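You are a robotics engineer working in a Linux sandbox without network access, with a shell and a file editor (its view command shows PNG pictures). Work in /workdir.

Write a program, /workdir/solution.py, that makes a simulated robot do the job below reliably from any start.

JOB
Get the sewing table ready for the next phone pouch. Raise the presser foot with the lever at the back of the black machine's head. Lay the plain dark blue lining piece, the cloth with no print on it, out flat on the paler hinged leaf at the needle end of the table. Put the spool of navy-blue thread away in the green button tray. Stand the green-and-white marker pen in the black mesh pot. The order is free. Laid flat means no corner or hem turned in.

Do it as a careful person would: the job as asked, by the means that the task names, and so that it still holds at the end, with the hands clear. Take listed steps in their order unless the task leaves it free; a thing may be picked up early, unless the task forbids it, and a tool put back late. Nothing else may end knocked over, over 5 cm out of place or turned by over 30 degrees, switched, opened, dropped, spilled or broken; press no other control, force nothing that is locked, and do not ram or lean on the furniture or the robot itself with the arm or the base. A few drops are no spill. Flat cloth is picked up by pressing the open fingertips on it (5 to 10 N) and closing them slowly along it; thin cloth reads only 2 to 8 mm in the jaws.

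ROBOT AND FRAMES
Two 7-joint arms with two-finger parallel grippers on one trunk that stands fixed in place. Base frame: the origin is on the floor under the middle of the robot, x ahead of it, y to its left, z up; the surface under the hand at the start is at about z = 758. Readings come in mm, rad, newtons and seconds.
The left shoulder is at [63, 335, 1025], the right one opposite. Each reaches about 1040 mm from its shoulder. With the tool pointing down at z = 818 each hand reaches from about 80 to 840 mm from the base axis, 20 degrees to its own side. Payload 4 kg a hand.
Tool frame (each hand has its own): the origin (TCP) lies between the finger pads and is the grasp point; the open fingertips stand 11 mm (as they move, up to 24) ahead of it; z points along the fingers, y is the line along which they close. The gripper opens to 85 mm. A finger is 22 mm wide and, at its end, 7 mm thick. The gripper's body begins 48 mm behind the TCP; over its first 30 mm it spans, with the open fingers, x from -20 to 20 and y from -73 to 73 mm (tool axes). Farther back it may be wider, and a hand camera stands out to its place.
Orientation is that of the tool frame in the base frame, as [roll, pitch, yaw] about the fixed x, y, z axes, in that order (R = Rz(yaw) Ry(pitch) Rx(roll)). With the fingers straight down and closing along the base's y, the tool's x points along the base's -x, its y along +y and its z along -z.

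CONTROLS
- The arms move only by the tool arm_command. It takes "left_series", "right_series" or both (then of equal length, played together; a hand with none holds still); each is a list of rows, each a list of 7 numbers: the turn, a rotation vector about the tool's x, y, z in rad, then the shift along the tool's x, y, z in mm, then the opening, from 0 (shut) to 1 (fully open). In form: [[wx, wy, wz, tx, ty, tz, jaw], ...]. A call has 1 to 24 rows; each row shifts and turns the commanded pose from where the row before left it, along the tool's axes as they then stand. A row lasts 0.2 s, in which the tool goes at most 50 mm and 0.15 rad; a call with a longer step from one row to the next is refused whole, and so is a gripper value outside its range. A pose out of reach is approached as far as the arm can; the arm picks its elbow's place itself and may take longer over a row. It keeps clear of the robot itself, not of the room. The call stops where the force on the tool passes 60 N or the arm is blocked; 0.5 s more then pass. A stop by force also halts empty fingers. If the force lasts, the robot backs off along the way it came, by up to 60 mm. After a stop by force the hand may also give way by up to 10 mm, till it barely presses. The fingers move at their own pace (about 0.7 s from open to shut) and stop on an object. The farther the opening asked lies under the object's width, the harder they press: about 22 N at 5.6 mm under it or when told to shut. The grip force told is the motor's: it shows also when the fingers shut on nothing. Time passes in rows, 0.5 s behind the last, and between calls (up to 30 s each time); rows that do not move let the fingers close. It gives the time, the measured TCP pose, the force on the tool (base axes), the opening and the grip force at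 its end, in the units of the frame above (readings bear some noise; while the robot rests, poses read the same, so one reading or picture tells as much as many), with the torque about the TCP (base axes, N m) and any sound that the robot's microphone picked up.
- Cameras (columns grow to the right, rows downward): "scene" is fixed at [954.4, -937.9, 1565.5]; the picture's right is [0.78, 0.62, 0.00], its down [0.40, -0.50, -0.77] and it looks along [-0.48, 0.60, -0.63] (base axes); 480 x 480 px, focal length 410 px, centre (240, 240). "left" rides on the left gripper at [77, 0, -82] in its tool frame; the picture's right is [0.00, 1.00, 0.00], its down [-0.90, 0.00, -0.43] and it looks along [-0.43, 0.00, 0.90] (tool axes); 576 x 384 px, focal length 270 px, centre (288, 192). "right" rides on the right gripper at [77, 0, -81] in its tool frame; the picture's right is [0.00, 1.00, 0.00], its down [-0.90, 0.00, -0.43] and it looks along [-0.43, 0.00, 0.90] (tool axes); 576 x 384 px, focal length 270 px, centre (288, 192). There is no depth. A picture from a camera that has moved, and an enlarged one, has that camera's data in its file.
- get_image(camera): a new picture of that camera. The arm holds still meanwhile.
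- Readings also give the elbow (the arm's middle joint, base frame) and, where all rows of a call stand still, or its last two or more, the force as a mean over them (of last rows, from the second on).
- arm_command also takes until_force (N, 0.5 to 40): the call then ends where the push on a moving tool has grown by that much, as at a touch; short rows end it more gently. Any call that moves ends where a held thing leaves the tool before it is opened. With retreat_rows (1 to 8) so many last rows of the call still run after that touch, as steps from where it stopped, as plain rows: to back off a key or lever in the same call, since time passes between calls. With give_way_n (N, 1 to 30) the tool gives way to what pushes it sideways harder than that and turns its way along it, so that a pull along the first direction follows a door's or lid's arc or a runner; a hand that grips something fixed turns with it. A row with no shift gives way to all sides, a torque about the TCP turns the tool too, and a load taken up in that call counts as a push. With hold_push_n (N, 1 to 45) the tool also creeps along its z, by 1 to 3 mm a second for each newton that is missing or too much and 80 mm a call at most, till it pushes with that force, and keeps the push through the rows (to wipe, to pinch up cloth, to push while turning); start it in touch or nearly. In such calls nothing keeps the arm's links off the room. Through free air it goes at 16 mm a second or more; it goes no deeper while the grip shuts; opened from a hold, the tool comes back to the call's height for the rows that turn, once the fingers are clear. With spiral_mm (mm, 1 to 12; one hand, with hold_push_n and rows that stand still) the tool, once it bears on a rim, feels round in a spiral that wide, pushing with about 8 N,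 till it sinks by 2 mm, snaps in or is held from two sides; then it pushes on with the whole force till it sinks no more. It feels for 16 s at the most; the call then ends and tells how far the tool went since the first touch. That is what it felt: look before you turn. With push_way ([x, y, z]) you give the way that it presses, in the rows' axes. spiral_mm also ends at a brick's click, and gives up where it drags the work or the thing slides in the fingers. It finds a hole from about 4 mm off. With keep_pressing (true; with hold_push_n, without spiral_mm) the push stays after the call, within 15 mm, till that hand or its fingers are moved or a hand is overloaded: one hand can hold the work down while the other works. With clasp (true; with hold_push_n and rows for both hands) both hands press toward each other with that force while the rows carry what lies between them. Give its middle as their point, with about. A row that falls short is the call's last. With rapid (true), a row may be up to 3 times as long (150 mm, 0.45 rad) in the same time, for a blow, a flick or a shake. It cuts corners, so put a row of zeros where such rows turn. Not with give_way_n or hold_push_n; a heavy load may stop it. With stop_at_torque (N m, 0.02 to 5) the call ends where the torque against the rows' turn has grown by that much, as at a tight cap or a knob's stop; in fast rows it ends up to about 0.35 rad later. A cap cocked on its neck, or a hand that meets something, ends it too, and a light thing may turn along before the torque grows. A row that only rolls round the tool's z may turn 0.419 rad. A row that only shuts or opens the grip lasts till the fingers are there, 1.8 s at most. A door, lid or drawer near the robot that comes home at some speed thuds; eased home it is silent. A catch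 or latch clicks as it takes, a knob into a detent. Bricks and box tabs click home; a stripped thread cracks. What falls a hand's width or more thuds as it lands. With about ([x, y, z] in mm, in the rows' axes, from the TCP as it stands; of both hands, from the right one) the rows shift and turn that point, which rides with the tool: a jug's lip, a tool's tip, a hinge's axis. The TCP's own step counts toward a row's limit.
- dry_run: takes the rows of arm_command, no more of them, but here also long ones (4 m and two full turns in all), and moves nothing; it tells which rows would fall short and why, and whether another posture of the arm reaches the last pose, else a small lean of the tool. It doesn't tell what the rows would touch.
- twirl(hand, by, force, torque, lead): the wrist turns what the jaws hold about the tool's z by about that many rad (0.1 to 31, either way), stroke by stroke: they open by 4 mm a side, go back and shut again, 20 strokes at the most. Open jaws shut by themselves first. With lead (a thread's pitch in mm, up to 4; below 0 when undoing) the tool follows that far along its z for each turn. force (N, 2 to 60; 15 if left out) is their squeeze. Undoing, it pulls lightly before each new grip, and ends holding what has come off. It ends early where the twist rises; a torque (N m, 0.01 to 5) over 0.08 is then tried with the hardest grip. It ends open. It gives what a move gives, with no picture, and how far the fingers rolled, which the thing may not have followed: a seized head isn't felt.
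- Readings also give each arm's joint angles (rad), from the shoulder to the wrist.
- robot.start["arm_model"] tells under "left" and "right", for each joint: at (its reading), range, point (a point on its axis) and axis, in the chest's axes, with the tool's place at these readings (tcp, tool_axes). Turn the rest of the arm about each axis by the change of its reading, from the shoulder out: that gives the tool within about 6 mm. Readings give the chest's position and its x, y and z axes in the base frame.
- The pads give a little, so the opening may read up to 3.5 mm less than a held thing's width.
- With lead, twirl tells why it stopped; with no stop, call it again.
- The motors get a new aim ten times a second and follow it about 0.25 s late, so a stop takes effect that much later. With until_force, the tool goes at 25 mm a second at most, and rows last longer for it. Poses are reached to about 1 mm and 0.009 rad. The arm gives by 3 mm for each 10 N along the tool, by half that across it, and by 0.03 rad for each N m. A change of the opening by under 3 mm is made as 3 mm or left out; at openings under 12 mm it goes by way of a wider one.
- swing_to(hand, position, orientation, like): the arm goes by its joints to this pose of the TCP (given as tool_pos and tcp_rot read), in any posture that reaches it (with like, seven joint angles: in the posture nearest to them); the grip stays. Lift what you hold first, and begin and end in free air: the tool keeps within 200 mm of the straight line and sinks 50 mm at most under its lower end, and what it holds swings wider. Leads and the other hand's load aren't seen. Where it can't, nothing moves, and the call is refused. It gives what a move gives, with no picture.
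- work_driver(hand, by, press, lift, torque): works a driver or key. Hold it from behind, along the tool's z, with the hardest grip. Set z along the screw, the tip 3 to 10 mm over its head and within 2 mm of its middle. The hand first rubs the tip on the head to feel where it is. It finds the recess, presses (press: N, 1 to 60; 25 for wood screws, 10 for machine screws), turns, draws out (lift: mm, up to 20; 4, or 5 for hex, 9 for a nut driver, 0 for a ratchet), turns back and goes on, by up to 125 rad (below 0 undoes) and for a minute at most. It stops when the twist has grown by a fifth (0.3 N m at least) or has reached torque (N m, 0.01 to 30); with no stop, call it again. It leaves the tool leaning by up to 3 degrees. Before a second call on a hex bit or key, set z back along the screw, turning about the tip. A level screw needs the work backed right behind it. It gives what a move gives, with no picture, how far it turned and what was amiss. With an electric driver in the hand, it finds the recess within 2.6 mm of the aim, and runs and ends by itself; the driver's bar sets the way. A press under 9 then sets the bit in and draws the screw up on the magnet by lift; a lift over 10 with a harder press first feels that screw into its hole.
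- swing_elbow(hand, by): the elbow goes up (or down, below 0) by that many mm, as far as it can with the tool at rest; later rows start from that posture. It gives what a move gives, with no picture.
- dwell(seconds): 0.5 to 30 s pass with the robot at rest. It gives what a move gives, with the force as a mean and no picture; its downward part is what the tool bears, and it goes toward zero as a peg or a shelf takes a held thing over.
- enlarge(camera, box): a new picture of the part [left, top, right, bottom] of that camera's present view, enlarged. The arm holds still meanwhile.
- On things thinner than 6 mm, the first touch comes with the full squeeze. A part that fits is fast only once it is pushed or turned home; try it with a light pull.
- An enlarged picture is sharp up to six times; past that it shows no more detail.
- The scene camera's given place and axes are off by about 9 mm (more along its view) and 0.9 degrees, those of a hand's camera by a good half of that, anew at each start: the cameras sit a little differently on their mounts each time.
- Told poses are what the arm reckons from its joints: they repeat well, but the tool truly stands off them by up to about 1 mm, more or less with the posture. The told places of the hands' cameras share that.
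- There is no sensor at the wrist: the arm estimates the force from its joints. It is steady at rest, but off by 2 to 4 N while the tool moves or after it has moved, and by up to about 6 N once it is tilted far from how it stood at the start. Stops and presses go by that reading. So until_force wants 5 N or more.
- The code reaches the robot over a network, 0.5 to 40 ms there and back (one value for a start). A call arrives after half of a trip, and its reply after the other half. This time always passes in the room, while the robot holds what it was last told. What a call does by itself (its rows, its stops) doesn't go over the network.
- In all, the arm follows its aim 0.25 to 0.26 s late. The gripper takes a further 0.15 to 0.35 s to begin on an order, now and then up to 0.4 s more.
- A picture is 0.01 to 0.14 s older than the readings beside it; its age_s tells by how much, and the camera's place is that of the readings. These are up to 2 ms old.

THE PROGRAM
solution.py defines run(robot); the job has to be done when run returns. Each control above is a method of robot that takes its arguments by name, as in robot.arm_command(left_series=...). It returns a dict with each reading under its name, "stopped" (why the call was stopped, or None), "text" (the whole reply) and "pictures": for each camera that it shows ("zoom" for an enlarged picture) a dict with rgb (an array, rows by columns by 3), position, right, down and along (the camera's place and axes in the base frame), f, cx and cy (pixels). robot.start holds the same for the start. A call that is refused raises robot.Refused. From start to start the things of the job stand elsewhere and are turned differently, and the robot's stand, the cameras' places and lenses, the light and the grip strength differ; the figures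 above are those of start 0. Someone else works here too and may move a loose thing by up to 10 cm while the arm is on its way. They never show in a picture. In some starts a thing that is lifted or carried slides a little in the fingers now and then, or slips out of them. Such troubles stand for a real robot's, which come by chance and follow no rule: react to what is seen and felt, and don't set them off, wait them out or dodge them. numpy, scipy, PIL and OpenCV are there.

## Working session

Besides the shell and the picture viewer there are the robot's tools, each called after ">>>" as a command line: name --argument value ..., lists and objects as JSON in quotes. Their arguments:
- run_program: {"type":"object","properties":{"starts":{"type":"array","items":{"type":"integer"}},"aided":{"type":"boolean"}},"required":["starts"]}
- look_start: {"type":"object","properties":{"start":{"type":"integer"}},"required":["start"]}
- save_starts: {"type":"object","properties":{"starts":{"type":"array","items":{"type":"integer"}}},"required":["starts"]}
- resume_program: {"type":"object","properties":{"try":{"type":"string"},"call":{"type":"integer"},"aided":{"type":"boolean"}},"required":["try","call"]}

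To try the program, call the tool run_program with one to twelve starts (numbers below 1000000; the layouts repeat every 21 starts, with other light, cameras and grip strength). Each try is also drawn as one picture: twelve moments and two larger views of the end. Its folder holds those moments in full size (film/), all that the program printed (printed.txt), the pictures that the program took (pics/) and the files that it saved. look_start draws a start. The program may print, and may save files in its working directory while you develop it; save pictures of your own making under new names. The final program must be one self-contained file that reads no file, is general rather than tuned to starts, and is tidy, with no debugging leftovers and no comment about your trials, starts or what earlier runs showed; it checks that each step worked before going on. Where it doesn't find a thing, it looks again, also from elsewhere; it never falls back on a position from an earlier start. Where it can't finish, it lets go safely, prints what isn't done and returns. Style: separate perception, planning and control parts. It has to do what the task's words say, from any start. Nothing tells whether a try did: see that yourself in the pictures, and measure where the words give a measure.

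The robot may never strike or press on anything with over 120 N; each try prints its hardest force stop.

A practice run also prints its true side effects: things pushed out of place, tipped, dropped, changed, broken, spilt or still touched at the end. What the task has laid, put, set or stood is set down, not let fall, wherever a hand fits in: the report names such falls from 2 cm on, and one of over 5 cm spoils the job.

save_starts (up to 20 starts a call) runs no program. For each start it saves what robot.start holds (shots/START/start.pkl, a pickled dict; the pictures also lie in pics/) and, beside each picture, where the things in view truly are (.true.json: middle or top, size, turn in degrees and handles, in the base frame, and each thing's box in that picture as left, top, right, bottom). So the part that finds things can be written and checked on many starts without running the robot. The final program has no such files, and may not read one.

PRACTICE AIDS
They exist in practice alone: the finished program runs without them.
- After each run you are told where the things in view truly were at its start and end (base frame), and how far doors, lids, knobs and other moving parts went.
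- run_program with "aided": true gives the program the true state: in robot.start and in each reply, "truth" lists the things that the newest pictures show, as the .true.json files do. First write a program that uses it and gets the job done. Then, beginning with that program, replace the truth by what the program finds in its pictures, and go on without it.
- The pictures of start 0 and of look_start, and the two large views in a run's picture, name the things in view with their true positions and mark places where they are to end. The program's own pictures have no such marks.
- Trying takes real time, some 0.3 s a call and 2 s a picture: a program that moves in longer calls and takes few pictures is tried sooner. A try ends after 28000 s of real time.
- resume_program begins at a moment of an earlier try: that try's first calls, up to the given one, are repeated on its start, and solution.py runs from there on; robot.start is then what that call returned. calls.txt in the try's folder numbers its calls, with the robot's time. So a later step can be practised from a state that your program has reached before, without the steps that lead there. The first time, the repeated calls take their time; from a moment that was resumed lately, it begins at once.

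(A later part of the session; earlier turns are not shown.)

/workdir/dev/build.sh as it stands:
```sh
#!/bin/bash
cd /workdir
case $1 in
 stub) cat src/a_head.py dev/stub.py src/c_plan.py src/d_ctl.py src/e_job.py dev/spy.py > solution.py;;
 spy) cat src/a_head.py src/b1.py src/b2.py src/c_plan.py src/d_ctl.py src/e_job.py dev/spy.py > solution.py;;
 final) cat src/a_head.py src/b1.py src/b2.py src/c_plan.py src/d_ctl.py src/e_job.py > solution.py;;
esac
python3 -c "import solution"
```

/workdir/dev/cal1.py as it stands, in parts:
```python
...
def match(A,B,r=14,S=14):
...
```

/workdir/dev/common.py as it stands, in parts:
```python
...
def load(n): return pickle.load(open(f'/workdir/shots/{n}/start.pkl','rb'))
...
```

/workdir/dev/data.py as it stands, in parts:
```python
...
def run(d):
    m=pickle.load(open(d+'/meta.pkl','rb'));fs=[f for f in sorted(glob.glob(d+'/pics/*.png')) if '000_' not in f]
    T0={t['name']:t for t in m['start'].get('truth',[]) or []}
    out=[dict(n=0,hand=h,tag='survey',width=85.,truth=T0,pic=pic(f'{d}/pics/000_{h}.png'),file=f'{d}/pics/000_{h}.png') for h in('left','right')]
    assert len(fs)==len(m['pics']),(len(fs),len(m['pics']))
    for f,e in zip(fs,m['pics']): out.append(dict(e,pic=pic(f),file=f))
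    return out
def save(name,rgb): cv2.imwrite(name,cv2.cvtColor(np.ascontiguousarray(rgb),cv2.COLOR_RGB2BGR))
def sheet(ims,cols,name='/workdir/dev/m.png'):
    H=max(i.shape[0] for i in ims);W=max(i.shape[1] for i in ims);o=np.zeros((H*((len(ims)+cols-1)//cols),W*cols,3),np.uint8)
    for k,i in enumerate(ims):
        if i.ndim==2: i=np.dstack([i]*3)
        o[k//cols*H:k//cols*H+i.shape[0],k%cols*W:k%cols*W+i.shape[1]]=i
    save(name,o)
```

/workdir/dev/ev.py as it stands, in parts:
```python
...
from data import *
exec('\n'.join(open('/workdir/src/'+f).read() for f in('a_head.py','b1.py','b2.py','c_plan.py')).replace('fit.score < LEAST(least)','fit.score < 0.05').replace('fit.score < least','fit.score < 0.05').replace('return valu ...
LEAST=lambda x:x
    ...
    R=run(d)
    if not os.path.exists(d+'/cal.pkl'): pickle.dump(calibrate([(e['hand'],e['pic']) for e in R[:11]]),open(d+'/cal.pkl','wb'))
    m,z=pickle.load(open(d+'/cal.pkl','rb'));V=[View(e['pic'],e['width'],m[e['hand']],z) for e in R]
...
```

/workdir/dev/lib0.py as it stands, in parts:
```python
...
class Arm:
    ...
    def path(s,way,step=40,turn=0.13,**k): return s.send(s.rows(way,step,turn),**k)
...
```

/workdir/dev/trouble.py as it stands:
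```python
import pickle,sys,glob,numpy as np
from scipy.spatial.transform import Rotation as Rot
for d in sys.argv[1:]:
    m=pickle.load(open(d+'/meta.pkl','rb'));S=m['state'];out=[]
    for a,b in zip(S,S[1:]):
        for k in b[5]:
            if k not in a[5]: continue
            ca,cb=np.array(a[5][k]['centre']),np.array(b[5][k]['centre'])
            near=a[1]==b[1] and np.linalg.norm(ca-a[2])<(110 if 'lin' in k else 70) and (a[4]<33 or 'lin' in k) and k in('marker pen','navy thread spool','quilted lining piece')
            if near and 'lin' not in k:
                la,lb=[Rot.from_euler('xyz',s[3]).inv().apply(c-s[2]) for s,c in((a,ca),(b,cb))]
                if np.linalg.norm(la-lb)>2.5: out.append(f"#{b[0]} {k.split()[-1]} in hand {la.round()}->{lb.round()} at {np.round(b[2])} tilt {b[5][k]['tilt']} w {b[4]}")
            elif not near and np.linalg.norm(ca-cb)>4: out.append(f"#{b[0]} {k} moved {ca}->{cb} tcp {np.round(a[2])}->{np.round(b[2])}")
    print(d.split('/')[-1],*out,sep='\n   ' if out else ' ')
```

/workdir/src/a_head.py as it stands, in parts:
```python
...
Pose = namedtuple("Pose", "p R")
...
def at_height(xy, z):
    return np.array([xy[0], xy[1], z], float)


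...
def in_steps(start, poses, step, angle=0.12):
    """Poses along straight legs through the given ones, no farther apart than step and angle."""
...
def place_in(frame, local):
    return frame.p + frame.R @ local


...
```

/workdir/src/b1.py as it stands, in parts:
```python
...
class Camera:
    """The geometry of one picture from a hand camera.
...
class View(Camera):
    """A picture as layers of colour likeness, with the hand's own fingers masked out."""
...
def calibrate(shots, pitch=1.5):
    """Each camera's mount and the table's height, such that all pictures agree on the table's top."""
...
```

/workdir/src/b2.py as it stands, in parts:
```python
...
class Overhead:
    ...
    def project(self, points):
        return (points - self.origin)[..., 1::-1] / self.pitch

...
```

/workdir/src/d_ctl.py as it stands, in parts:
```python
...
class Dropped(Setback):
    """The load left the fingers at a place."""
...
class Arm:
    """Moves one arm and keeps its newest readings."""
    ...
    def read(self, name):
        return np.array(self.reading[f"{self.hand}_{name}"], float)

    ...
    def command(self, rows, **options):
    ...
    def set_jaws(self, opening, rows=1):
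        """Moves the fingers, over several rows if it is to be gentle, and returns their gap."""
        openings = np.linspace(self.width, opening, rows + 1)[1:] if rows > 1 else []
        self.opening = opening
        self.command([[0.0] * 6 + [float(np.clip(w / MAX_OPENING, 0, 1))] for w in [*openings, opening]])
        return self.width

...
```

```bash
cd /workdir && python3 dev/trouble.py runs/012_start*; grep -n "stand_pen\|pen_stands\|clear" runs/012_start8/log.txt | cut -d: -f2- | sed 's/see_through.attempt.//' | cut -c1-230 | head -48
```

```text
012_start13
   #76 pen in hand [-32.  -0.  42.]->[-32.   2.  41.] at [ 807. -268.  879.] tilt 90 w 35.2
012_start17
   #75 pen in hand [-32.  -1.  43.]->[-33.   1.  42.] at [ 877. -306.  880.] tilt 91 w 34.8
012_start18
012_start19
   #76 pen in hand [-31.  -0.  41.]->[-32.   0.  39.] at [ 802. -311.  878.] tilt 91 w 34.9
012_start21
   #77 pen in hand [-30.  -1.  41.]->[-32.   3.  39.] at [ 741. -177.  877.] tilt 90 w 34.8
012_start22
   #76 pen in hand [-31.  -1.  41.]->[-34.  -1.  39.] at [ 829. -331.  878.] tilt 90 w 34.9
012_start23
012_start8
   #69 pen in hand [-32.   0.  42.]->[-49.  20. 177.] at [ 641. -434.  938.] tilt 0 w 0.0
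   #99 pen in hand [-30.   1.  41.]->[-28.   1.  44.] at [ 655. -214. 1002.] tilt 94 w 20.0
   #106 pen in hand [-28.  -0.  43.]->[-25.   0.  48.] at [ 795. -230.  876.] tilt 88 w 34.7
54 stand_pen/close_in/set_jaws r t124 [380, -620, 1150] F [-1, -1, -1] w 45.2 q [-0.7, 0.2, 0.0, 1.4, -0.0, 1.4, 0.2]  
56 stand_pen/close_in/bring/park/go_high/travel/go l t125 [628, 132, 1090] F [1, 2, 1] w 40.0 q [0.3, 0.2, -0.0, 1.7, -0.0, 0.4, 0.0]  
57 stand_pen/close_in/bring/park/go_high/swing l t129 [380, 450, 1150] F [1, 1, 0] w 40.0 q [-0.3, -0.1, 0.0, 1.6, 0.0, 1.4, 0.0]  
59 stand_pen/close_in/bring/travel/go r t132 [479, -415, 865] F [1, 1, 0] w 45.2 q [-0.5, 0.7, 0.0, 1.7, -0.5, 1.1, -0.7]  
60 stand_pen/close_in/view/picture get_image 
61 stand_pen/close_in/go r t133 [481, -419, 867] F [0, 1, 1] w 45.2 q [-0.5, 0.7, 0.0, 1.7, -0.5, 1.1, -0.7]  
62 stand_pen/pick/go r t134 [481, -417, 810] F [0, 1, 1] w 45.2 q [-0.5, 0.8, 0.0, 1.7, -0.5, 1.0, -0.7]  
63 stand_pen/pick/feel r t137 [480, -418, 782] F [0, 0, 1] w 45.2 q [-0.5, 0.8, -0.0, 1.7, -0.5, 1.0, -0.6] stopped in row 12 (right hand): the force on the tool changed by as much as was asked; the 
64 stand_pen/pick/go r t138 [481, -419, 787] F [-1, 1, 0] w 45.2 q [-0.5, 0.8, -0.0, 1.7, -0.5, 1.0, -0.6]  
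65 stand_pen/pick/set_jaws r t141 [481, -419, 787] F [-1, 1, 0] w 16.7 q [-0.5, 0.8, -0.0, 1.7, -0.5, 1.0, -0.6]  
66 stand_pen/pick/go r t143 [481, -419, 847] F [0, 0, 1] w 16.7 q [-0.5, 0.7, 0.0, 1.7, -0.5, 1.1, -0.7]   |pen ((480, -370, 827), 1, 92.0)
67 stand_pen/view/picture get_image 
69 stand_pen/set_down/bring/travel/go r t149 [641, -434, 938] F [-3, -1, -2] w 0.0 q [-0.1, 0.4, 0.1, 1.9, 0.2, 0.1, -0.5] stopped in row 22 (right hand): the held thing left the tool; the commanded pose is now th  |pen ((706, -45
70 clear/let_go/set_jaws r t151 [641, -434, 938] F [-3, -1, -1] w 39.6 q [-0.1, 0.4, 0.1, 1.9, 0.2, 0.1, -0.5]  
72 clear/park/go_high/travel/go r t152 [641, -434, 1090] F [-3, -1, -2] w 39.6 q [-0.2, 0.2, -0.1, 1.6, 0.1, 0.6, -0.4]  
73 clear/park/go_high/swing r t156 [380, -620, 1150] F [0, 0, -1] w 39.6 q [-0.7, 0.2, 0.1, 1.4, -0.0, 1.4, 0.2]  
75 pen_stands/find/views_of/bring/travel/go r t160 [639, -249, 1030] F [-2, 0, 1] w 39.6 q [-0.0, 0.3, -0.2, 1.9, 0.2, 0.2, -0.2]  
76 pen_stands/find/views_of/view/picture get_image 
78 pen_stands/views_of/bring/travel/go r t163 [707, -362, 925] F [-2, -1, 0] w 39.6 q [-0.9, 1.1, -1.2, 1.4, 0.4, 0.8, 1.0]  
79 pen_stands/views_of/view/picture get_image 
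81 pen_stands/views_of/bring/travel/go r t167 [672, -120, 925] F [-3, -2, -2] w 39.6 q [1.2, 1.1, 1.3, 1.4, -0.4, 0.8, -0.9]  
82 pen_stands/views_of/view/picture get_image 
84 stand_pen/close_in/known/find/views_of/bring/travel/go r t172 [472, -401, 1029] F [-4, 0, -1] w 39.6 q [2.8, 0.1, 3.1, 2.4, -0.7, 0.2, 0.8]  
85 stand_pen/close_in/known/find/views_of/view/picture get_image 
86 stand_pen/close_in/set_jaws r t174 [472, -401, 1029] F [-4, 0, -1] w 44.8 q [2.8, 0.1, 3.1, 2.4, -0.7, 0.2, 0.8]  
88 stand_pen/close_in/bring/travel/go r t179 [640, -431, 885] F [-3, -1, -1] w 44.8 q [2.6, -0.6, 2.6, 1.8, 1.1, 0.5, 1.5]  
89 stand_pen/close_in/bring/travel/go r t180 [664, -436, 865] F [-3, 0, -2] w 44.8 q [2.6, -0.7, 2.5, 1.8, 1.3, 0.6, 1.7]  
90 stand_pen/close_in/view/picture get_image 
91 stand_pen/close_in/go r t181 [664, -439, 866] F [-3, 0, -2] w 44.8 q [2.6, -0.7, 2.5, 1.8, 1.3, 0.6, 1.7]  
92 stand_pen/pick/go r t182 [664, -438, 810] F [-3, 0, -1] w 44.8 q [2.6, -0.8, 2.5, 1.8, 1.5, 0.6, 1.5]  
93 stand_pen/pick/feel r t185 [664, -438, 782] F [-3, -2, 0] w 44.8 q [2.6, -0.9, 2.5, 1.8, 1.7, 0.6, 1.4] stopped in row 12 (right hand): the force on the tool changed by as much as was asked; the 
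94 stand_pen/pick/go r t186 [664, -438, 788] F [-3, -1, -2] w 44.8 q [2.6, -0.9, 2.5, 1.8, 1.7, 0.6, 1.4]  
95 stand_pen/pick/set_jaws r t189 [664, -438, 788] F [-2, -1, -2] w 20.3 q [2.6, -0.9, 2.5, 1.8, 1.7, 0.6, 1.4]  
96 stand_pen/pick/go r t191 [664, -438, 848] F [-2, -1, -2] w 20.3 q [2.5, -0.8, 2.4, 1.8, 1.4, 0.7, 1.6]   |pen ((706, -459, 827), 1, 154.0)
97 stand_pen/view/picture get_image 
99 stand_pen/set_down/bring/travel/go r t196 [655, -214, 1002] F [-3, -2, -1] w 20.0 q [2.5, -0.5, 2.3, 2.1, 0.1, -0.4, 0.4]   |pen ((677, -205, 956), 94, -153.0)
100 stand_pen/set_down/view/picture get_image 
102 stand_pen/set_down/bring/travel/go r t198 [795, -230, 1002] F [-3, -1, -1] w 20.0 q [2.6, -0.8, 2.4, 1.7, 0.1, -0.1, 0.5]   |pen ((817, -222, 955), 93, -164.0)
103 stand_pen/set_down/feel r t203 [795, -230, 914] F [-2, -2, 0] w 20.0 q [2.7, -0.9, 2.4, 1.7, 0.2, -0.3, 0.5]   |pen ((817, -221, 868), 94, -159.0)
104 stand_pen/set_down/feel r t206 [796, -230, 876] F [-3, -1, 0] w 20.0 q [2.7, -1.0, 2.5, 1.7, 0.2, -0.4, 0.5] stopped in row 12 (right hand): the force on the tool changed by as much as was asked; the  |pen ((817, -221, 830), 9
105 stand_pen/set_down/view/picture get_image 
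106 stand_pen/let_go/set_jaws r t208 [795, -230, 876] F [-3, -1, 0] w 34.7 q [2.7, -1.0, 2.5, 1.7, 0.2, -0.4, 0.5]   |pen ((822, -219, 830), 88, 21.0)
107 stand_pen/go r t210 [732, -258, 916] F [-2, -2, 0] w 34.7 q [2.5, -0.9, 2.4, 1.9, 0.2, -0.4, 0.5]  
109 pen_stands/find/views_of/bring/travel/go r t216 [647, -242, 1120] F [-4, -1, -1] w 34.7 q [0.7, 0.1, 0.6, 1.9, -0.5, 0.1, 0.5]  
110 pen_stands/find/views_of/bring/travel/go r t217 [639, -249, 1031] F [-2, -1, 1] w 34.7 q [0.4, 0.3, 0.4, 1.9, -0.7, 0.2, 0.6]  
111 pen_stands/find/views_of/view/picture get_image 
113 pen_stands/views_of/bring/travel/go r t220 [707, -363, 924] F [-1, 0, 1] w 34.7 q [-0.6, 0.8, -0.4, 1.4, -0.6, 0.8, 1.7]  
114 pen_stands/views_of/view/picture get_image 
```

```bash
cd /workdir && cat > dev/hook_drop.py <<'E'

# dev only: let the spool and the pen go once, somewhere on the first carry
_go=Arm.go;_dropped=set()
def _dropping_go(self,*route,step=30.0):
    if self.load and step==25.0 and self.load.name not in _dropped and self.load.name in DROP:
        _dropped.add(self.load.name)
        rng=np.random.default_rng(int(self.robot.start['pictures']['left']['rgb'].sum())+len(_dropped))
        poses=in_steps(self.pose,route,step)[:22];k=int(rng.integers(2,len(poses)))
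        rows=self.rows(poses[:k+2])
        for r in rows[max(0,k-2):]: r[6]=0.5
        load,self.load=self.load,None
        self.command(rows);self.set_jaws(0)
        raise Dropped(load.name,place_in(self.pose,load.rod.centre))
    return _go(self,*route,step=step)
Arm.go=_dropping_go
DROP=('spool','pen')
E
sed -i 's#^ final)# drop) cat src/a_head.py src/b1.py src/b2.py src/c_plan.py src/d_ctl.py src/e_job.py dev/spy.py dev/hook_drop.py > solution.py;;\n final)#' dev/build.sh && dev/build.sh drop && tail -3 solution.py
```

```text
    return _go(self,*route,step=step)
Arm.go=_dropping_go
DROP=('spool','pen')
```

>>> run_program --starts '[24,25,26,27,28,29]' --aided true

```text
start 24: the program ran to its end; ended at 941 s after 464 calls; force stops 0; side effects: navy spool on the floor; picture: runs/013_start24/film.png
truly, at the start (base frame, mm): presser foot lever middle [449.0, -197.0, 839.0], turned to -0.0 degrees (shut 0.0, open 80.0); quilted lining piece middle [838.0, -578.0, 759.0], its own corners [[934.0, -659.0, 758.0], [942.0, -511.0, 758.0], [744.0, -500.0, 759.0], [737.0, -648.0, 759.0]], 100% lying open; table leaf top top [530.0, -600.0, 758.0], turned 90.0 degrees; navy thread spool middle [500.0, 18.0, 968.0], turned 90.0 degrees; button tray middle [826.0, 82.0, 771.0], turned 163.0 degrees; marker pen middle [480.0, -370.0, 767.0], turned 90.0 degrees; pen pot middle [880.0, -411.0, 807.0], turned -90.0 degrees; bobbin winder lever middle [469.0, 62.0, 954.0], turned to 0.0 degrees (shut 0.0, open 50.0); winder spindle middle [512.0, 58.0, 950.0], turned to 0.0 degrees (shut 0.0, open 360.0); foot pressure screw middle [483.0, -196.0, 956.0], turned to 0.0 degrees (shut -180.0, open 180.0); thread take-up lever middle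 [500.0, -213.0, 920.0], slid to -0.0 (shut -35.0, open 12.0); hand wheel middle [500.0, 119.0, 903.0], turned to -0.0 degrees (shut 0.0, open 360.0); hand crank middle [500.0, 198.0, 956.0], turned to -0.0 degrees (shut 0.0, open 360.0); needle bar middle [496.0, -199.0, 865.0], slid to 7.7 (shut -3.0, open 29.0); thread tension dial middle [481.0, -222.0, 861.0], turned to 0.0 degrees (shut -120.0, open 120.0); presser foot middle [484.0, -200.0, 816.0], slid to -0.0 (shut 0.0, open 10.0)
truly, at the end (base frame, mm): presser foot lever middle [430.0, -197.0, 882.0], turned to 80.0 degrees (shut 0.0, open 80.0); quilted lining piece middle [528.0, -597.0, 759.0], its own corners [[624.0, -678.0, 758.0], [632.0, -530.0, 758.0], [434.0, -519.0, 759.0], [426.0, -667.0, 759.0]], 100% lying open; table leaf top top [530.0, -600.0, 758.0], turned 90.0 degrees; button tray middle [826.0, 82.0, 771.0], turned 163.0 degrees; marker pen middle [884.0, -412.0, 830.0], turned -170.0 degrees; pen pot middle [880.0, -411.0, 807.0], turned -90.0 degrees; hand crank middle [500.0, 198.0, 956.0], turned to -0.0 degrees (shut 0.0, open 360.0); pink thread spool middle [395.0, 430.0, 779.0], turned 90.0 degrees; white thread spool middle [422.0, 494.0, 779.0], turned 90.0 degrees; black thread spool middle [379.0, 524.0, 779.0], turned 90.0 degrees; empty bobbin middle [470.0, 435.0, 764.0], turned 90.0 degrees; yellow thread spool middle [406.0, 592.0, 779.0], turned 90.0 degrees; pink bobbin middle [488.0, 483.0, 764.0], turned 90.0 degrees; white bobbin middle [452.0, 552.0, 764.0], turned 90.0 degrees; pencil middle [545.0, 500.0, 762.0], turned 93.0 degrees; stray button middle [545.0, 400.0, 760.0], turned 100.0 degrees
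truly, parts that move: presser foot lever turns from 0 (shut) to 80 (open) degrees: -0 at the start, -0 to 80 on the way, 80 at the end; bobbin winder lever turns from 0 (shut) to 50 (open) degrees: 0 at the start, 0 to 0 on the way, 0 at the end; winder spindle turns from 0 (shut) to 360 (open) degrees: 0 at the start, 0 to 0 on the way, 0 at the end; foot pressure screw turns from -180 (shut) to 180 (open) degrees: 0 at the start, 0 to 0 on the way, 0 at the end; thread take-up lever slides from -35 (shut) to 12 (open) mm: -0 at the start, -0 to -0 on the way, -0 at the end; hand wheel turns from 0 (shut) to 360 (open) degrees: -0 at the start, -0 to -0 on the way, -0 at the end; hand crank turns from 0 (shut) to 360 (open) degrees: -0 at the start, -0 to -0 on the way, -0 at the end; needle bar slides from -3 (shut) to 29 (open) mm: 7.7 at the start, 7.7 to 7.7 on the way, 7.7 at the end
Setback: the spool slipped out of the fingers.
Setback: no grip fits both the spool and the tray.
Setback: no grip fits both the spool and the tray.
Setback: no grip fits both the spool and the tray.
Setback: the spool is not to be found.
Setback: the pen slipped out of the fingers.
Setback: the pen slipped out of the fingers.
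Setback: no grip fits both the spool and the tray.
Setback: the spool is not to be found.
Setback: no grip fits both the spool and the tray.
Setback: the spool is not to be found.
Not done: put the spool in the tray.

start 25: the program ran to its end; ended at 319 s after 167 calls; force stops 0; side effects: navy spool was dropped, not set down; navy thread spool was let fall 17 cm into its place; picture: runs/013_start25/film.png
truly, at the start (base frame, mm): presser foot lever middle [449.0, -97.0, 839.0], turned to -0.0 degrees (shut 0.0, open 80.0); quilted lining piece middle [838.0, -478.0, 759.0], its own corners [[934.0, -559.0, 758.0], [942.0, -411.0, 758.0], [744.0, -400.0, 759.0], [737.0, -548.0, 759.0]], 100% lying open; table leaf top top [530.0, -500.0, 758.0], turned 90.0 degrees; navy thread spool middle [500.0, 118.0, 968.0], turned 90.0 degrees; button tray middle [927.0, 64.0, 771.0], turned -27.0 degrees; marker pen middle [480.0, -270.0, 767.0], turned 90.0 degrees; pen pot middle [821.0, -130.0, 807.0], turned 70.0 degrees; foot pressure screw middle [483.0, -96.0, 956.0], turned to 0.0 degrees (shut -180.0, open 180.0); bobbin winder lever middle [468.0, 162.0, 954.0], turned to 0.0 degrees (shut 0.0, open 50.0); winder spindle middle [512.0, 158.0, 950.0], turned to 0.0 degrees (shut 0.0, open 360.0); thread take-up lever middle [500.0, -113.0, 920.0], slid to -0.0 (shut -35.0, open 12.0); hand wheel middle [500.0, 219.0, 903.0], turned to -0.0 degrees (shut 0.0, open 360.0); needle bar middle [496.0, -99.0, 865.0], slid to 7.7 (shut -3.0, open 29.0); thread tension dial middle [481.0, -122.0, 861.0], turned to 0.0 degrees (shut -120.0, open 120.0); hand crank middle [500.0, 298.0, 956.0], turned to -0.0 degrees (shut 0.0, open 360.0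); presser foot middle [484.0, -100.0, 816.0], slid to -0.0 (shut 0.0, open 10.0)
truly, at the end (base frame, mm): presser foot lever middle [430.0, -97.0, 882.0], turned to 80.0 degrees (shut 0.0, open 80.0); quilted lining piece middle [525.0, -511.0, 759.0], its own corners [[621.0, -592.0, 758.0], [629.0, -443.0, 758.0], [431.0, -432.0, 759.0], [423.0, -580.0, 759.0]], 100% lying open; table leaf top top [530.0, -500.0, 758.0], turned 90.0 degrees; navy thread spool middle [813.0, 150.0, 779.0], turned -43.0 degrees; button tray middle [927.0, 64.0, 771.0], turned -27.0 degrees; marker pen middle [830.0, -128.0, 830.0], turned -55.0 degrees; pen pot middle [821.0, -130.0, 807.0], turned 70.0 degrees; hand crank middle [500.0, 298.0, 956.0], turned to -0.0 degrees (shut 0.0, open 360.0); hand wheel middle [500.0, 219.0, 903.0], turned to -0.0 degrees (shut 0.0, open 360.0); bobbin winder lever middle [468.0, 162.0, 954.0], turned to 0.0 degrees (shut 0.0, open 50.0); pink thread spool middle [395.0, 530.0, 779.0], turned 90.0 degrees; white thread spool middle [422.0, 594.0, 779.0], turned 90.0 degrees; black thread spool middle [379.0, 624.0, 779.0], turned 90.0 degrees; yellow thread spool middle [406.0, 692.0, 779.0], turned 90.0 degrees; pencil middle [545.0, 600.0, 762.0], turned 93.0 degrees
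truly, parts that move: presser foot lever turns from 0 (shut) to 80 (open) degrees: -0 at the start, -0 to 80 on the way, 80 at the end; foot pressure screw turns from -180 (shut) to 180 (open) degrees: 0 at the start, 0 to 0 on the way, 0 at the end; bobbin winder lever turns from 0 (shut) to 50 (open) degrees: 0 at the start, 0 to 0 on the way, 0 at the end; winder spindle turns from 0 (shut) to 360 (open) degrees: 0 at the start, 0 to 0 on the way, 0 at the end; thread take-up lever slides from -35 (shut) to 12 (open) mm: -0 at the start, -0 to -0 on the way, -0 at the end; hand wheel turns from 0 (shut) to 360 (open) degrees: -0 at the start, -0 to -0 on the way, -0 at the end; needle bar slides from -3 (shut) to 29 (open) mm: 7.7 at the start, 7.7 to 7.7 on the way, 7.7 at the end; thread tension dial turns from -120 (shut) to 120 (open) degrees: 0 at the start, 0 to 0 on the way, 0 at the end
Setback: the spool slipped out of the fingers.
Setback: the pen slipped out of the fingers.
Setback: a pose is out of the right arm's reach.
The table is ready.

start 26: the program ran to its end; ended at 421 s after 239 calls; force stops 0; side effects: none; picture: runs/013_start26/film.png
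truly, at the start (base frame, mm): presser foot lever middle [449.0, -97.0, 839.0], turned to -0.0 degrees (shut 0.0, open 80.0); quilted lining piece middle [838.0, -478.0, 759.0], its own corners [[934.0, -559.0, 758.0], [942.0, -411.0, 758.0], [744.0, -400.0, 759.0], [737.0, -548.0, 759.0]], 100% lying open; table leaf top top [530.0, -500.0, 758.0], turned 90.0 degrees; navy thread spool middle [500.0, 118.0, 968.0], turned 90.0 degrees; button tray middle [852.0, -81.0, 771.0], turned -155.0 degrees; marker pen middle [480.0, -270.0, 767.0], turned 90.0 degrees; pen pot middle [796.0, -224.0, 807.0], turned 148.0 degrees; bobbin winder lever middle [468.0, 162.0, 954.0], turned to 0.0 degrees (shut 0.0, open 50.0); foot pressure screw middle [483.0, -96.0, 956.0], turned to 0.0 degrees (shut -180.0, open 180.0); winder spindle middle [512.0, 158.0, 950.0], turned to 0.0 degrees (shut 0.0, open 360.0); hand wheel middle [500.0, 219.0, 903.0], turned to -0.0 degrees (shut 0.0, open 360.0); hand crank middle [500.0, 298.0, 956.0], turned to -0.0 degrees (shut 0.0, open 360.0); thread tension dial middle [481.0, -122.0, 861.0], turned to 0.0 degrees (shut -120.0, open 120.0); presser foot middle [484.0, -100.0, 816.0], slid to -0.0 (shut 0.0, open 10.0)
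truly, at the end (base frame, mm): presser foot lever middle [430.0, -97.0, 882.0], turned to 80.0 degrees (shut 0.0, open 80.0); quilted lining piece middle [527.0, -503.0, 759.0], its own corners [[623.0, -583.0, 758.0], [631.0, -435.0, 758.0], [433.0, -425.0, 759.0], [426.0, -573.0, 759.0]], 100% lying open; table leaf top top [530.0, -500.0, 758.0], turned 90.0 degrees; navy thread spool middle [852.0, -77.0, 778.0], turned -27.0 degrees; button tray middle [852.0, -81.0, 771.0], turned -155.0 degrees; marker pen middle [796.0, -226.0, 830.0], turned -179.0 degrees; pen pot middle [796.0, -224.0, 807.0], turned 148.0 degrees; hand crank middle [500.0, 298.0, 956.0], turned to -0.0 degrees (shut 0.0, open 360.0); hand wheel middle [500.0, 219.0, 903.0], turned to -0.0 degrees (shut 0.0, open 360.0); bobbin winder lever middle [468.0, 162.0, 954.0], turned to 0.0 degrees (shut 0.0, open 50.0); pink thread spool middle [395.0, 530.0, 779.0], turned 90.0 degrees; white thread spool middle [422.0, 594.0, 779.0], turned 90.0 degrees; black thread spool middle [379.0, 624.0, 779.0], turned 90.0 degrees; yellow thread spool middle [406.0, 692.0, 779.0], turned 90.0 degrees; pencil middle [545.0, 600.0, 762.0], turned 93.0 degrees
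truly, parts that move: presser foot lever turns from 0 (shut) to 80 (open) degrees: -0 at the start, -0 to 80 on the way, 80 at the end; bobbin winder lever turns from 0 (shut) to 50 (open) degrees: 0 at the start, 0 to 0 on the way, 0 at the end; foot pressure screw turns from -180 (shut) to 180 (open) degrees: 0 at the start, 0 to 0 on the way, 0 at the end; winder spindle turns from 0 (shut) to 360 (open) degrees: 0 at the start, 0 to 0 on the way, 0 at the end; hand wheel turns from 0 (shut) to 360 (open) degrees: -0 at the start, -0 to -0 on the way, -0 at the end; hand crank turns from 0 (shut) to 360 (open) degrees: -0 at the start, -0 to -0 on the way, -0 at the end; thread tension dial turns from -120 (shut) to 120 (open) degrees: 0 at the start, 0 to 0 on the way, 0 at the end; presser foot slides from 0 (shut) to 10 (open) mm: -0 at the start, -0 to 8.3 on the way, 8.3 at the end
Setback: the spool slipped out of the fingers.
Setback: the pen slipped out of the fingers.
Setback: the pen slipped out of the fingers.
The table is ready.

start 27: the program ran to its end; ended at 300 s after 163 calls; force stops 0; side effects: navy spool was dropped, not set down; navy thread spool was let fall 18 cm into its place; picture: runs/013_start27/film.png
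truly, at the start (base frame, mm): presser foot lever middle [449.0, -197.0, 839.0], turned to -0.0 degrees (shut 0.0, open 80.0); quilted lining piece middle [838.0, -578.0, 759.0], its own corners [[934.0, -659.0, 758.0], [942.0, -511.0, 758.0], [744.0, -500.0, 759.0], [737.0, -648.0, 759.0]], 100% lying open; table leaf top top [530.0, -600.0, 758.0], turned 90.0 degrees; navy thread spool middle [500.0, 18.0, 968.0], turned 90.0 degrees; button tray middle [803.0, -131.0, 771.0], turned -178.0 degrees; marker pen middle [480.0, -370.0, 767.0], turned 90.0 degrees; pen pot middle [924.0, -193.0, 807.0], turned -133.0 degrees; bobbin winder lever middle [469.0, 62.0, 954.0], turned to 0.0 degrees (shut 0.0, open 50.0); winder spindle middle [512.0, 58.0, 950.0], turned to 0.0 degrees (shut 0.0, open 360.0); hand wheel middle [500.0, 119.0, 903.0], turned to -0.0 degrees (shut 0.0, open 360.0); foot pressure screw middle [483.0, -196.0, 956.0], turned to 0.0 degrees (shut -180.0, open 180.0); hand crank middle [500.0, 198.0, 956.0], turned to -0.0 degrees (shut 0.0, open 360.0); thread take-up lever middle [500.0, -213.0, 920.0], slid to -0.0 (shut -35.0, open 12.0); needle bar middle [496.0, -199.0, 865.0], slid to 7.7 (shut -3.0, open 29.0); thread tension dial middle [481.0, -222.0, 861.0], turned to 0.0 degrees (shut -120.0, open 120.0); presser foot middle [484.0, -200.0, 816.0], slid to -0.0 (shut 0.0, open 10.0)
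truly, at the end (base frame, mm): presser foot lever middle [430.0, -197.0, 882.0], turned to 80.0 degrees (shut 0.0, open 80.0); quilted lining piece middle [528.0, -602.0, 759.0], its own corners [[623.0, -684.0, 758.0], [633.0, -536.0, 758.0], [436.0, -522.0, 759.0], [426.0, -670.0, 759.0]], 100% lying open; table leaf top top [530.0, -600.0, 758.0], turned 90.0 degrees; navy thread spool middle [805.0, -130.0, 778.0], turned -75.0 degrees; button tray middle [803.0, -131.0, 771.0], turned -177.0 degrees; marker pen middle [928.0, -190.0, 829.0], turned 5.0 degrees; pen pot middle [925.0, -193.0, 807.0], turned -134.0 degrees; hand crank middle [500.0, 198.0, 956.0], turned to -0.0 degrees (shut 0.0, open 360.0); pink thread spool middle [395.0, 430.0, 779.0], turned 90.0 degrees; white thread spool middle [422.0, 494.0, 779.0], turned 90.0 degrees; black thread spool middle [379.0, 524.0, 779.0], turned 90.0 degrees; yellow thread spool middle [406.0, 592.0, 779.0], turned 90.0 degrees; pencil middle [545.0, 500.0, 762.0], turned 93.0 degrees; white marking chalk middle [472.0, 599.0, 761.0], turned 115.0 degrees; hand wheel middle [500.0, 119.0, 903.0], turned to -0.0 degrees (shut 0.0, open 360.0); table leaf middle [529.0, -551.0, 749.0], turned to -0.0 degrees (shut 0.0, open 119.0)
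truly, parts that move: presser foot lever turns from 0 (shut) to 80 (open) degrees: -0 at the start, -0 to 80 on the way, 80 at the end; bobbin winder lever turns from 0 (shut) to 50 (open) degrees: 0 at the start, 0 to 0 on the way, 0 at the end; winder spindle turns from 0 (shut) to 360 (open) degrees: 0 at the start, 0 to 0 on the way, 0 at the end; hand wheel turns from 0 (shut) to 360 (open) degrees: -0 at the start, -0 to -0 on the way, -0 at the end; foot pressure screw turns from -180 (shut) to 180 (open) degrees: 0 at the start, 0 to 0 on the way, 0 at the end; hand crank turns from 0 (shut) to 360 (open) degrees: -0 at the start, -0 to -0 on the way, -0 at the end; thread take-up lever slides from -35 (shut) to 12 (open) mm: -0 at the start, -0 to -0 on the way, -0 at the end; needle bar slides from -3 (shut) to 29 (open) mm: 7.7 at the start, 7.7 to 7.7 on the way, 7.7 at the end
Setback: the spool slipped out of the fingers.
Setback: the pen slipped out of the fingers.
The table is ready.

start 28: the program ran to its end; ended at 902 s after 615 calls; force stops 0; side effects: none; picture: runs/013_start28/film.png
truly, at the start (base frame, mm): presser foot lever middle [449.0, -197.0, 839.0], turned to -0.0 degrees (shut 0.0, open 80.0); quilted lining piece middle [838.0, -579.0, 759.0], its own corners [[934.0, -659.0, 758.0], [942.0, -511.0, 758.0], [744.0, -500.0, 759.0], [737.0, -649.0, 759.0]], 100% lying open; table leaf top top [530.0, -600.0, 758.0], turned 90.0 degrees; navy thread spool middle [500.0, 18.0, 968.0], turned 90.0 degrees; button tray middle [789.0, 31.0, 771.0], turned 150.0 degrees; marker pen middle [480.0, -370.0, 767.0], turned 90.0 degrees; pen pot middle [672.0, -219.0, 807.0], turned -166.0 degrees; bobbin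 winder lever middle [469.0, 62.0, 954.0], turned to 0.0 degrees (shut 0.0, open 50.0); winder spindle middle [512.0, 58.0, 950.0], turned to 0.0 degrees (shut 0.0, open 360.0); foot pressure screw middle [482.0, -196.0, 956.0], turned to 0.0 degrees (shut -180.0, open 180.0); hand wheel middle [500.0, 119.0, 903.0], turned to -0.0 degrees (shut 0.0, open 360.0); hand crank middle [500.0, 198.0, 956.0], turned to -0.0 degrees (shut 0.0, open 360.0); thread take-up lever middle [500.0, -213.0, 920.0], slid to -0.0 (shut -35.0, open 12.0); needle bar middle [496.0, -199.0, 865.0], slid to 7.7 (shut -3.0, open 29.0); thread tension dial middle [481.0, -222.0, 861.0], turned to 0.0 degrees (shut -120.0, open 120.0); presser foot middle [484.0, -200.0, 816.0], slid to -0.0 (shut 0.0, open 10.0)
truly, at the end (base frame, mm): presser foot lever middle [430.0, -197.0, 882.0], turned to 80.0 degrees (shut 0.0, open 80.0); quilted lining piece middle [529.0, -600.0, 759.0], its own corners [[624.0, -681.0, 758.0], [633.0, -533.0, 758.0], [436.0, -521.0, 759.0], [427.0, -669.0, 759.0]], 100% lying open; table leaf top top [530.0, -600.0, 758.0], turned 90.0 degrees; navy thread spool middle [789.0, 30.0, 778.0], turned 67.0 degrees; button tray middle [789.0, 31.0, 771.0], turned 150.0 degrees; marker pen middle [673.0, -219.0, 830.0], turned -9.0 degrees; pen pot middle [672.0, -219.0, 807.0], turned -165.0 degrees; hand crank middle [500.0, 198.0, 956.0], turned to -0.0 degrees (shut 0.0, open 360.0); pink thread spool middle [395.0, 430.0, 779.0], turned 90.0 degrees; white thread spool middle [422.0, 494.0, 779.0], turned 90.0 degrees; black thread spool middle [379.0, 524.0, 779.0], turned 90.0 degrees; empty bobbin middle [470.0, 435.0, 764.0], turned 90.0 degrees; yellow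 thread spool middle [406.0, 592.0, 779.0], turned 90.0 degrees; pink bobbin middle [488.0, 483.0, 764.0], turned 90.0 degrees; white bobbin middle [452.0, 552.0, 764.0], turned 90.0 degrees; pencil middle [545.0, 500.0, 762.0], turned 93.0 degrees
truly, parts that move: presser foot lever turns from 0 (shut) to 80 (open) degrees: -0 at the start, -0 to 80 on the way, 80 at the end; bobbin winder lever turns from 0 (shut) to 50 (open) degrees: 0 at the start, 0 to 0 on the way, 0 at the end; winder spindle turns from 0 (shut) to 360 (open) degrees: 0 at the start, 0 to 0 on the way, 0 at the end; foot pressure screw turns from -180 (shut) to 180 (open) degrees: 0 at the start, 0 to 0 on the way, 0 at the end; hand wheel turns from 0 (shut) to 360 (open) degrees: -0 at the start, -0 to -0 on the way, -0 at the end; hand crank turns from 0 (shut) to 360 (open) degrees: -0 at the start, -0 to -0 on the way, -0 at the end; thread take-up lever slides from -35 (shut) to 12 (open) mm: -0 at the start, -0 to -0 on the way, -0 at the end; needle bar slides from -3 (shut) to 29 (open) mm: 7.7 at the start, 7.7 to 7.7 on the way, 7.7 at the end
Setback: the spool slipped out of the fingers.
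Setback: the spool could not be pinned down.
Setback: the spool could not be pinned down.
Setback: the spool could not be pinned down.
Setback: the pen slipped out of the fingers.
Setback: the pen slipped out of the fingers.
The table is ready.

start 29: the program ran to its end; ended at 565 s after 341 calls; force stops 0; side effects: pink spool was pushed out of place; navy thread spool was let fall 4 cm into its place; picture: runs/013_start29/film.png
truly, at the start (base frame, mm): presser foot lever middle [449.0, -197.0, 839.0], turned to -0.0 degrees (shut 0.0, open 80.0); quilted lining piece middle [838.0, -578.0, 759.0], its own corners [[934.0, -659.0, 758.0], [942.0, -511.0, 758.0], [744.0, -500.0, 759.0], [737.0, -648.0, 759.0]], 100% lying open; table leaf top top [530.0, -600.0, 758.0], turned 90.0 degrees; navy thread spool middle [500.0, 18.0, 968.0], turned 90.0 degrees; button tray middle [792.0, 71.0, 771.0], turned 69.0 degrees; marker pen middle [480.0, -370.0, 767.0], turned 90.0 degrees; pen pot middle [811.0, -224.0, 807.0], turned -157.0 degrees; bobbin winder lever middle [469.0, 62.0, 954.0], turned to 0.0 degrees (shut 0.0, open 50.0); winder spindle middle [512.0, 58.0, 950.0], turned to 0.0 degrees (shut 0.0, open 360.0); foot pressure screw middle [483.0, -196.0, 956.0], turned to 0.0 degrees (shut -180.0, open 180.0); hand wheel middle [500.0, 119.0, 903.0], turned to -0.0 degrees (shut 0.0, open 360.0); thread take-up lever middle [500.0, -213.0, 920.0], slid to -0.0 (shut -35.0, open 12.0); hand crank middle [500.0, 198.0, 956.0], turned to -0.0 degrees (shut 0.0, open 360.0); needle bar middle [496.0, -199.0, 865.0], slid to 7.7 (shut -3.0, open 29.0); thread tension dial middle [481.0, -222.0, 861.0], turned to 0.0 degrees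 (shut -120.0, open 120.0); presser foot middle [484.0, -200.0, 816.0], slid to -0.0 (shut 0.0, open 10.0)
truly, at the end (base frame, mm): presser foot lever middle [430.0, -197.0, 882.0], turned to 80.0 degrees (shut 0.0, open 80.0); quilted lining piece middle [528.0, -597.0, 759.0], its own corners [[625.0, -678.0, 758.0], [632.0, -529.0, 758.0], [435.0, -519.0, 759.0], [427.0, -668.0, 759.0]], 100% lying open; table leaf top top [530.0, -600.0, 758.0], turned 90.0 degrees; navy thread spool middle [500.0, 18.0, 968.0], turned 63.0 degrees; button tray middle [792.0, 71.0, 771.0], turned 69.0 degrees; marker pen middle [810.0, -228.0, 829.0], turned 93.0 degrees; pen pot middle [811.0, -224.0, 807.0], turned -157.0 degrees; hand crank middle [500.0, 198.0, 956.0], turned to -0.0 degrees (shut 0.0, open 360.0); white thread spool middle [422.0, 494.0, 779.0], turned 90.0 degrees; black thread spool middle [379.0, 524.0, 779.0], turned 90.0 degrees; yellow thread spool middle [406.0, 592.0, 779.0], turned 90.0 degrees; pencil middle [545.0, 500.0, 762.0], turned 93.0 degrees; white marking chalk middle [472.0, 599.0, 761.0], turned 115.0 degrees; hand wheel middle [500.0, 119.0, 903.0], turned to -0.0 degrees (shut 0.0, open 360.0); table leaf middle [529.0, -551.0, 749.0], turned to -0.0 degrees (shut 0.0, open 119.0); lint brush middle [522.0, 600.0, 762.0], turned 92.0 degrees
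truly, parts that move: presser foot lever turns from 0 (shut) to 80 (open) degrees: -0 at the start, -0 to 80 on the way, 80 at the end; bobbin winder lever turns from 0 (shut) to 50 (open) degrees: 0 at the start, 0 to 0 on the way, 0 at the end; winder spindle turns from 0 (shut) to 360 (open) degrees: 0 at the start, 0 to 0 on the way, 0 at the end; foot pressure screw turns from -180 (shut) to 180 (open) degrees: 0 at the start, 0 to 0 on the way, 0 at the end; hand wheel turns from 0 (shut) to 360 (open) degrees: -0 at the start, -0 to -0 on the way, -0 at the end; thread take-up lever slides from -35 (shut) to 12 (open) mm: -0 at the start, -0 to -0 on the way, -0 at the end; hand crank turns from 0 (shut) to 360 (open) degrees: -0 at the start, -0 to -0 on the way, -0 at the end; needle bar slides from -3 (shut) to 29 (open) mm: 7.7 at the start, 7.7 to 7.7 on the way, 7.7 at the end
Setback: the spool slipped out of the fingers.
Setback: a pose is out of the right arm's reach.
Setback: the right arm fell short of its aim.
Setback: the right arm fell short of its aim.
Setback: the right arm fell short of its aim.
Setback: the pen slipped out of the fingers.
Setback: the pen slipped out of the fingers.
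Setback: the pen slipped out of the fingers.
The table is ready.
```

```bash
cd /workdir && cat > dev/brief.py <<'E'
import sys,re
d=sys.argv[1];a,b=(int(x) for x in sys.argv[2:4]) if len(sys.argv)>3 else (0,9999)
for l in open(d+'/log.txt'):
    m=re.match(r'(\d+) ',l)
    if not m or not a<=int(m[1])<=b: continue
    l=l.rstrip().replace('see_through/','').replace('attempt/','').replace('view/picture get_image','PIC').replace('bring/travel/','').replace('_dropping_go/','').replace('_dropping_go','go')
    if '/park/' in l and '|' not in l: continue
    l=re.sub(r' q \[[^\]]*\]','',l);l=re.sub(r'stopped in row \d+ \(\w+ hand\): (.{22})[^|]*',r'STOP \1 ',l)
    if '-k' in sys.argv and not ('|' in l or 'STOP' in l or 'set_jaws' in l or 'REFUS' in l or 'short' in l): continue
    print(l[:200])
E
for s in 24 26 28 29; do echo == $s; python3 dev/brief.py runs/013_start$s 0 9999 -k | grep -B1 "left t\|pick/set_jaws" | grep -v "^--\|feel" | cut -c1-190 | tail -9; done
```

```text
== 24
32 put_spool_away/close_in/set_jaws l t96 [387, -197, 945] F [3, 0, -2] w 46.4
40 put_spool_away/pick/set_jaws l t108 [496, 20, 985] F [-2, 2, 0] w 27.3
200 stand_pen/pick/set_jaws r t457 [478, -420, 788] F [0, 0, -2] w 16.8
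201 stand_pen/pick/go r t459 [478, -419, 848] F [1, 0, -3] w 16.8   |pen ((480, -369, 827), 0, 89.0)
204 stand_pen/set_down/go r t460 [551, -395, 886] F [0, 0, -1] w 0.0 STOP the held thing left th |pen ((547, -411, 766), 36, 100.0)
230 stand_pen/pick/set_jaws r t495 [553, -460, 788] F [1, 0, -2] w 16.8
231 stand_pen/pick/go r t497 [553, -459, 849] F [1, 2, -3] w 16.8   |pen ((547, -411, 827), 36, 99.0)
234 stand_pen/set_down/go r t499 [614, -419, 893] F [1, 1, -2] w 1.7 STOP the held thing left th |pen ((596, -396, 767), 18, 112.0)
259 stand_pen/pick/set_jaws r t531 [581, -456, 788] F [1, -1, -1] w 16.8
== 26
32 put_spool_away/close_in/set_jaws r t90 [380, -620, 1150] F [-2, 0, -2] w 46.2
42 put_spool_away/pick/set_jaws r t111 [497, 116, 982] F [-1, 0, 2] w 27.8
100 put_spool_away/pick/set_jaws l t210 [709, 335, 785] F [1, -2, 0] w 43.3
132 stand_pen/pick/set_jaws r t259 [482, -317, 788] F [-2, 0, -2] w 16.6
162 stand_pen/pick/set_jaws r t304 [621, -308, 788] F [-3, 0, 0] w 16.6
163 stand_pen/pick/go r t306 [622, -308, 848] F [-1, 0, -2] w 16.6   |pen ((600, -268, 826), 36, 120.0)
166 stand_pen/set_down/go r t309 [642, -216, 953] F [0, -2, -1] w 6.3 STOP the held thing left th |pen ((681, -216, 769), 94, -45.0)
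192 stand_pen/pick/set_jaws r t353 [662, -168, 788] F [-1, -1, 1] w 16.6   |pen ((682, -214, 766), 164, -68.0)
== 28
32 put_spool_away/close_in/set_jaws l t92 [386, -197, 945] F [1, 0, 1] w 46.5
40 put_spool_away/pick/set_jaws l t104 [497, 21, 985] F [0, 0, 2] w 27.3
427 stand_pen/pick/set_jaws r t580 [477, -417, 788] F [0, 0, 0] w 16.8
428 stand_pen/pick/go r t582 [477, -417, 841] F [0, 0, 1] w 6.9 STOP the held thing left th |pen ((479, -379, 767), 0, 88.0)
453 stand_pen/pick/set_jaws r t622 [476, -427, 788] F [1, 0, 2] w 16.8
484 stand_pen/pick/set_jaws r t675 [622, -363, 788] F [1, 0, 0] w 18.9   |pen ((673, -379, 768), 25, 164.0)
587 put_spool_away/pick/set_jaws l t864 [763, 254, 788] F [4, 0, 1] w 25.5
== 29
176 put_spool_away/pick/set_jaws l t323 [391, 433, 798] F [1, 2, 1] w 26.5
201 stand_pen/pick/set_jaws r t362 [481, -418, 787] F [0, 1, 0] w 16.8
231 stand_pen/pick/set_jaws r t404 [454, -425, 787] F [1, 0, 0] w 16.8
232 stand_pen/pick/go r t406 [454, -425, 848] F [0, 1, -1] w 16.8   |pen ((453, -376, 827), 146, 89.0)
235 stand_pen/set_down/go r t408 [454, -425, 958] F [1, 0, -1] w 0.0 STOP the held thing left th |pen ((505, -371, 766), 54, 95.0)
260 stand_pen/pick/set_jaws r t445 [511, -419, 788] F [2, 0, 0] w 16.8
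261 stand_pen/pick/go r t448 [510, -419, 848] F [0, 1, -1] w 16.8   |pen ((506, -370, 826), 54, 97.0)
264 stand_pen/set_down/go r t450 [496, -476, 937] F [2, 1, 1] w 0.0 STOP the held thing left th |pen ((493, -418, 768), 136, 119.0)
289 stand_pen/pick/set_jaws r t487 [526, -455, 788] F [1, 0, 1] w 17.2
```

```bash
cd /workdir && cat > dev/lib.py <<'E'
import sys,os; sys.path.insert(0,'/workdir/dev')
from data import *
exec('\n'.join(open('/workdir/src/'+f).read() for f in('a_head.py','b1.py','b2.py','c_plan.py')))
def load(d):
    R=run(d)
    if not os.path.exists(d+'/cal.pkl'): pickle.dump(calibrate([(e['hand'],e['pic']) for e in R[:11]]),open(d+'/cal.pkl','wb'))
    m,z=pickle.load(open(d+'/cal.pkl','rb'))
    M=np.array(R[-1]['truth']['table leaf top']['top'])+[-30,550,0];mc=Pose(at_height(M,z),np.eye(3))
    for e in R:
        e['id']=d.split('start')[-1]+'/%d'%e['n'];e['cam']=Camera(e['pic'],m[e['hand']]);e['view']=lambda e=e:View(e['pic'],e['width'],m[e['hand']],z)
    return R,mc
def crop(e,c,r=45,out=128,img=None):
    cam=e['cam'];p=cam.project(np.array(c,float));d=np.linalg.norm(c-cam.eye);s=out/(2*r*cam.focal/d)
    if not(15<p[0]<560 and 15<p[1]<370) or (c-cam.eye)@cam.axes[:,2]<20: return None
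    im=cv2.warpAffine(e['pic']['rgb'] if img is None else img,np.array([[s,0,out/2-s*p[0]],[0,s,out/2-s*p[1]]]),(out,out),flags=cv2.INTER_CUBIC)
    if im.ndim==3: cv2.putText(im,e['id']+' %d'%d,(1,10),0,.35,(255,255,0),1)
    return im
E
python3 - <<'E'
import sys;sys.path.insert(0,'/workdir/dev')
from lib import *
ims=[]
for s in (25,26,27,28,29):
    R,mc=load(f'runs/013_start{s}');row=[];last=None;k=0
    for e in R[11:]:
        t=e['truth']['navy thread spool'];c=np.array(t['centre'])
        if (t['centre'],t['tilt'])!=last: last=(t['centre'],t['tilt']);print(e['id'],t['centre'],t['tilt'],t['yaw'],end='; ')
        if np.linalg.norm(c-e['cam'].eye)<520 and 'spool' in e['tag']:
            im=crop(e,c)
            if im is not None: row.append(im)
    print()
    ims+=[row[int(i)] for i in np.linspace(0,len(row)-1,10)]
R,mc=load('runs/013_start29');row=[]
for n in('pink','white','black','yellow'):
    c=np.array({'pink':(395,430,779.),'white':(422,494,779.),'black':(379,524,779.),'yellow':(406,592,779.)}[n])
    r=[im for im in (crop(e,c) for e in R if np.linalg.norm(c-e['cam'].eye)<560) if im is not None];row+=[r[int(i)] for i in np.linspace(0,len(r)-1,3)]
sheet(ims+row[:10],10)
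E
```

```text
25/36 [500.0, 118.0, 968.0] 0 90.0; 25/51 [813.0, 150.0, 779.0] 180 -43.0; 
26/38 [500.0, 118.0, 968.0] 0 90.0; 26/53 [712.0, 344.0, 771.0] 90 86.0; 26/104 [821.0, -63.0, 835.0] 90 -27.0; 26/108 [852.0, -79.0, 778.0] 90 -27.0; 26/112 [820.0, -62.0, 836.0] 91 -26.0; 26/116 [852.0, -78.0, 778.0] 90 -27.0; 26/124 [852.0, -77.0, 778.0] 90 -27.0; 
27/38 [500.0, 18.0, 968.0] 0 90.0; 27/53 [876.0, -22.0, 771.0] 90 -69.0; 27/66 [768.0, -140.0, 834.0] 90 -75.0; 27/70 [805.0, -130.0, 778.0] 90 -75.0; 
28/36 [500.0, 18.0, 968.0] 0 90.0; 28/51 [771.0, 248.0, 771.0] 90 49.0; 28/591 [757.0, 45.0, 837.0] 88 73.0; 28/595 [789.0, 30.0, 779.0] 87 74.0; 28/600 [789.0, 30.0, 778.0] 90 67.0; 
29/36 [500.0, 18.0, 968.0] 0 90.0; 
```

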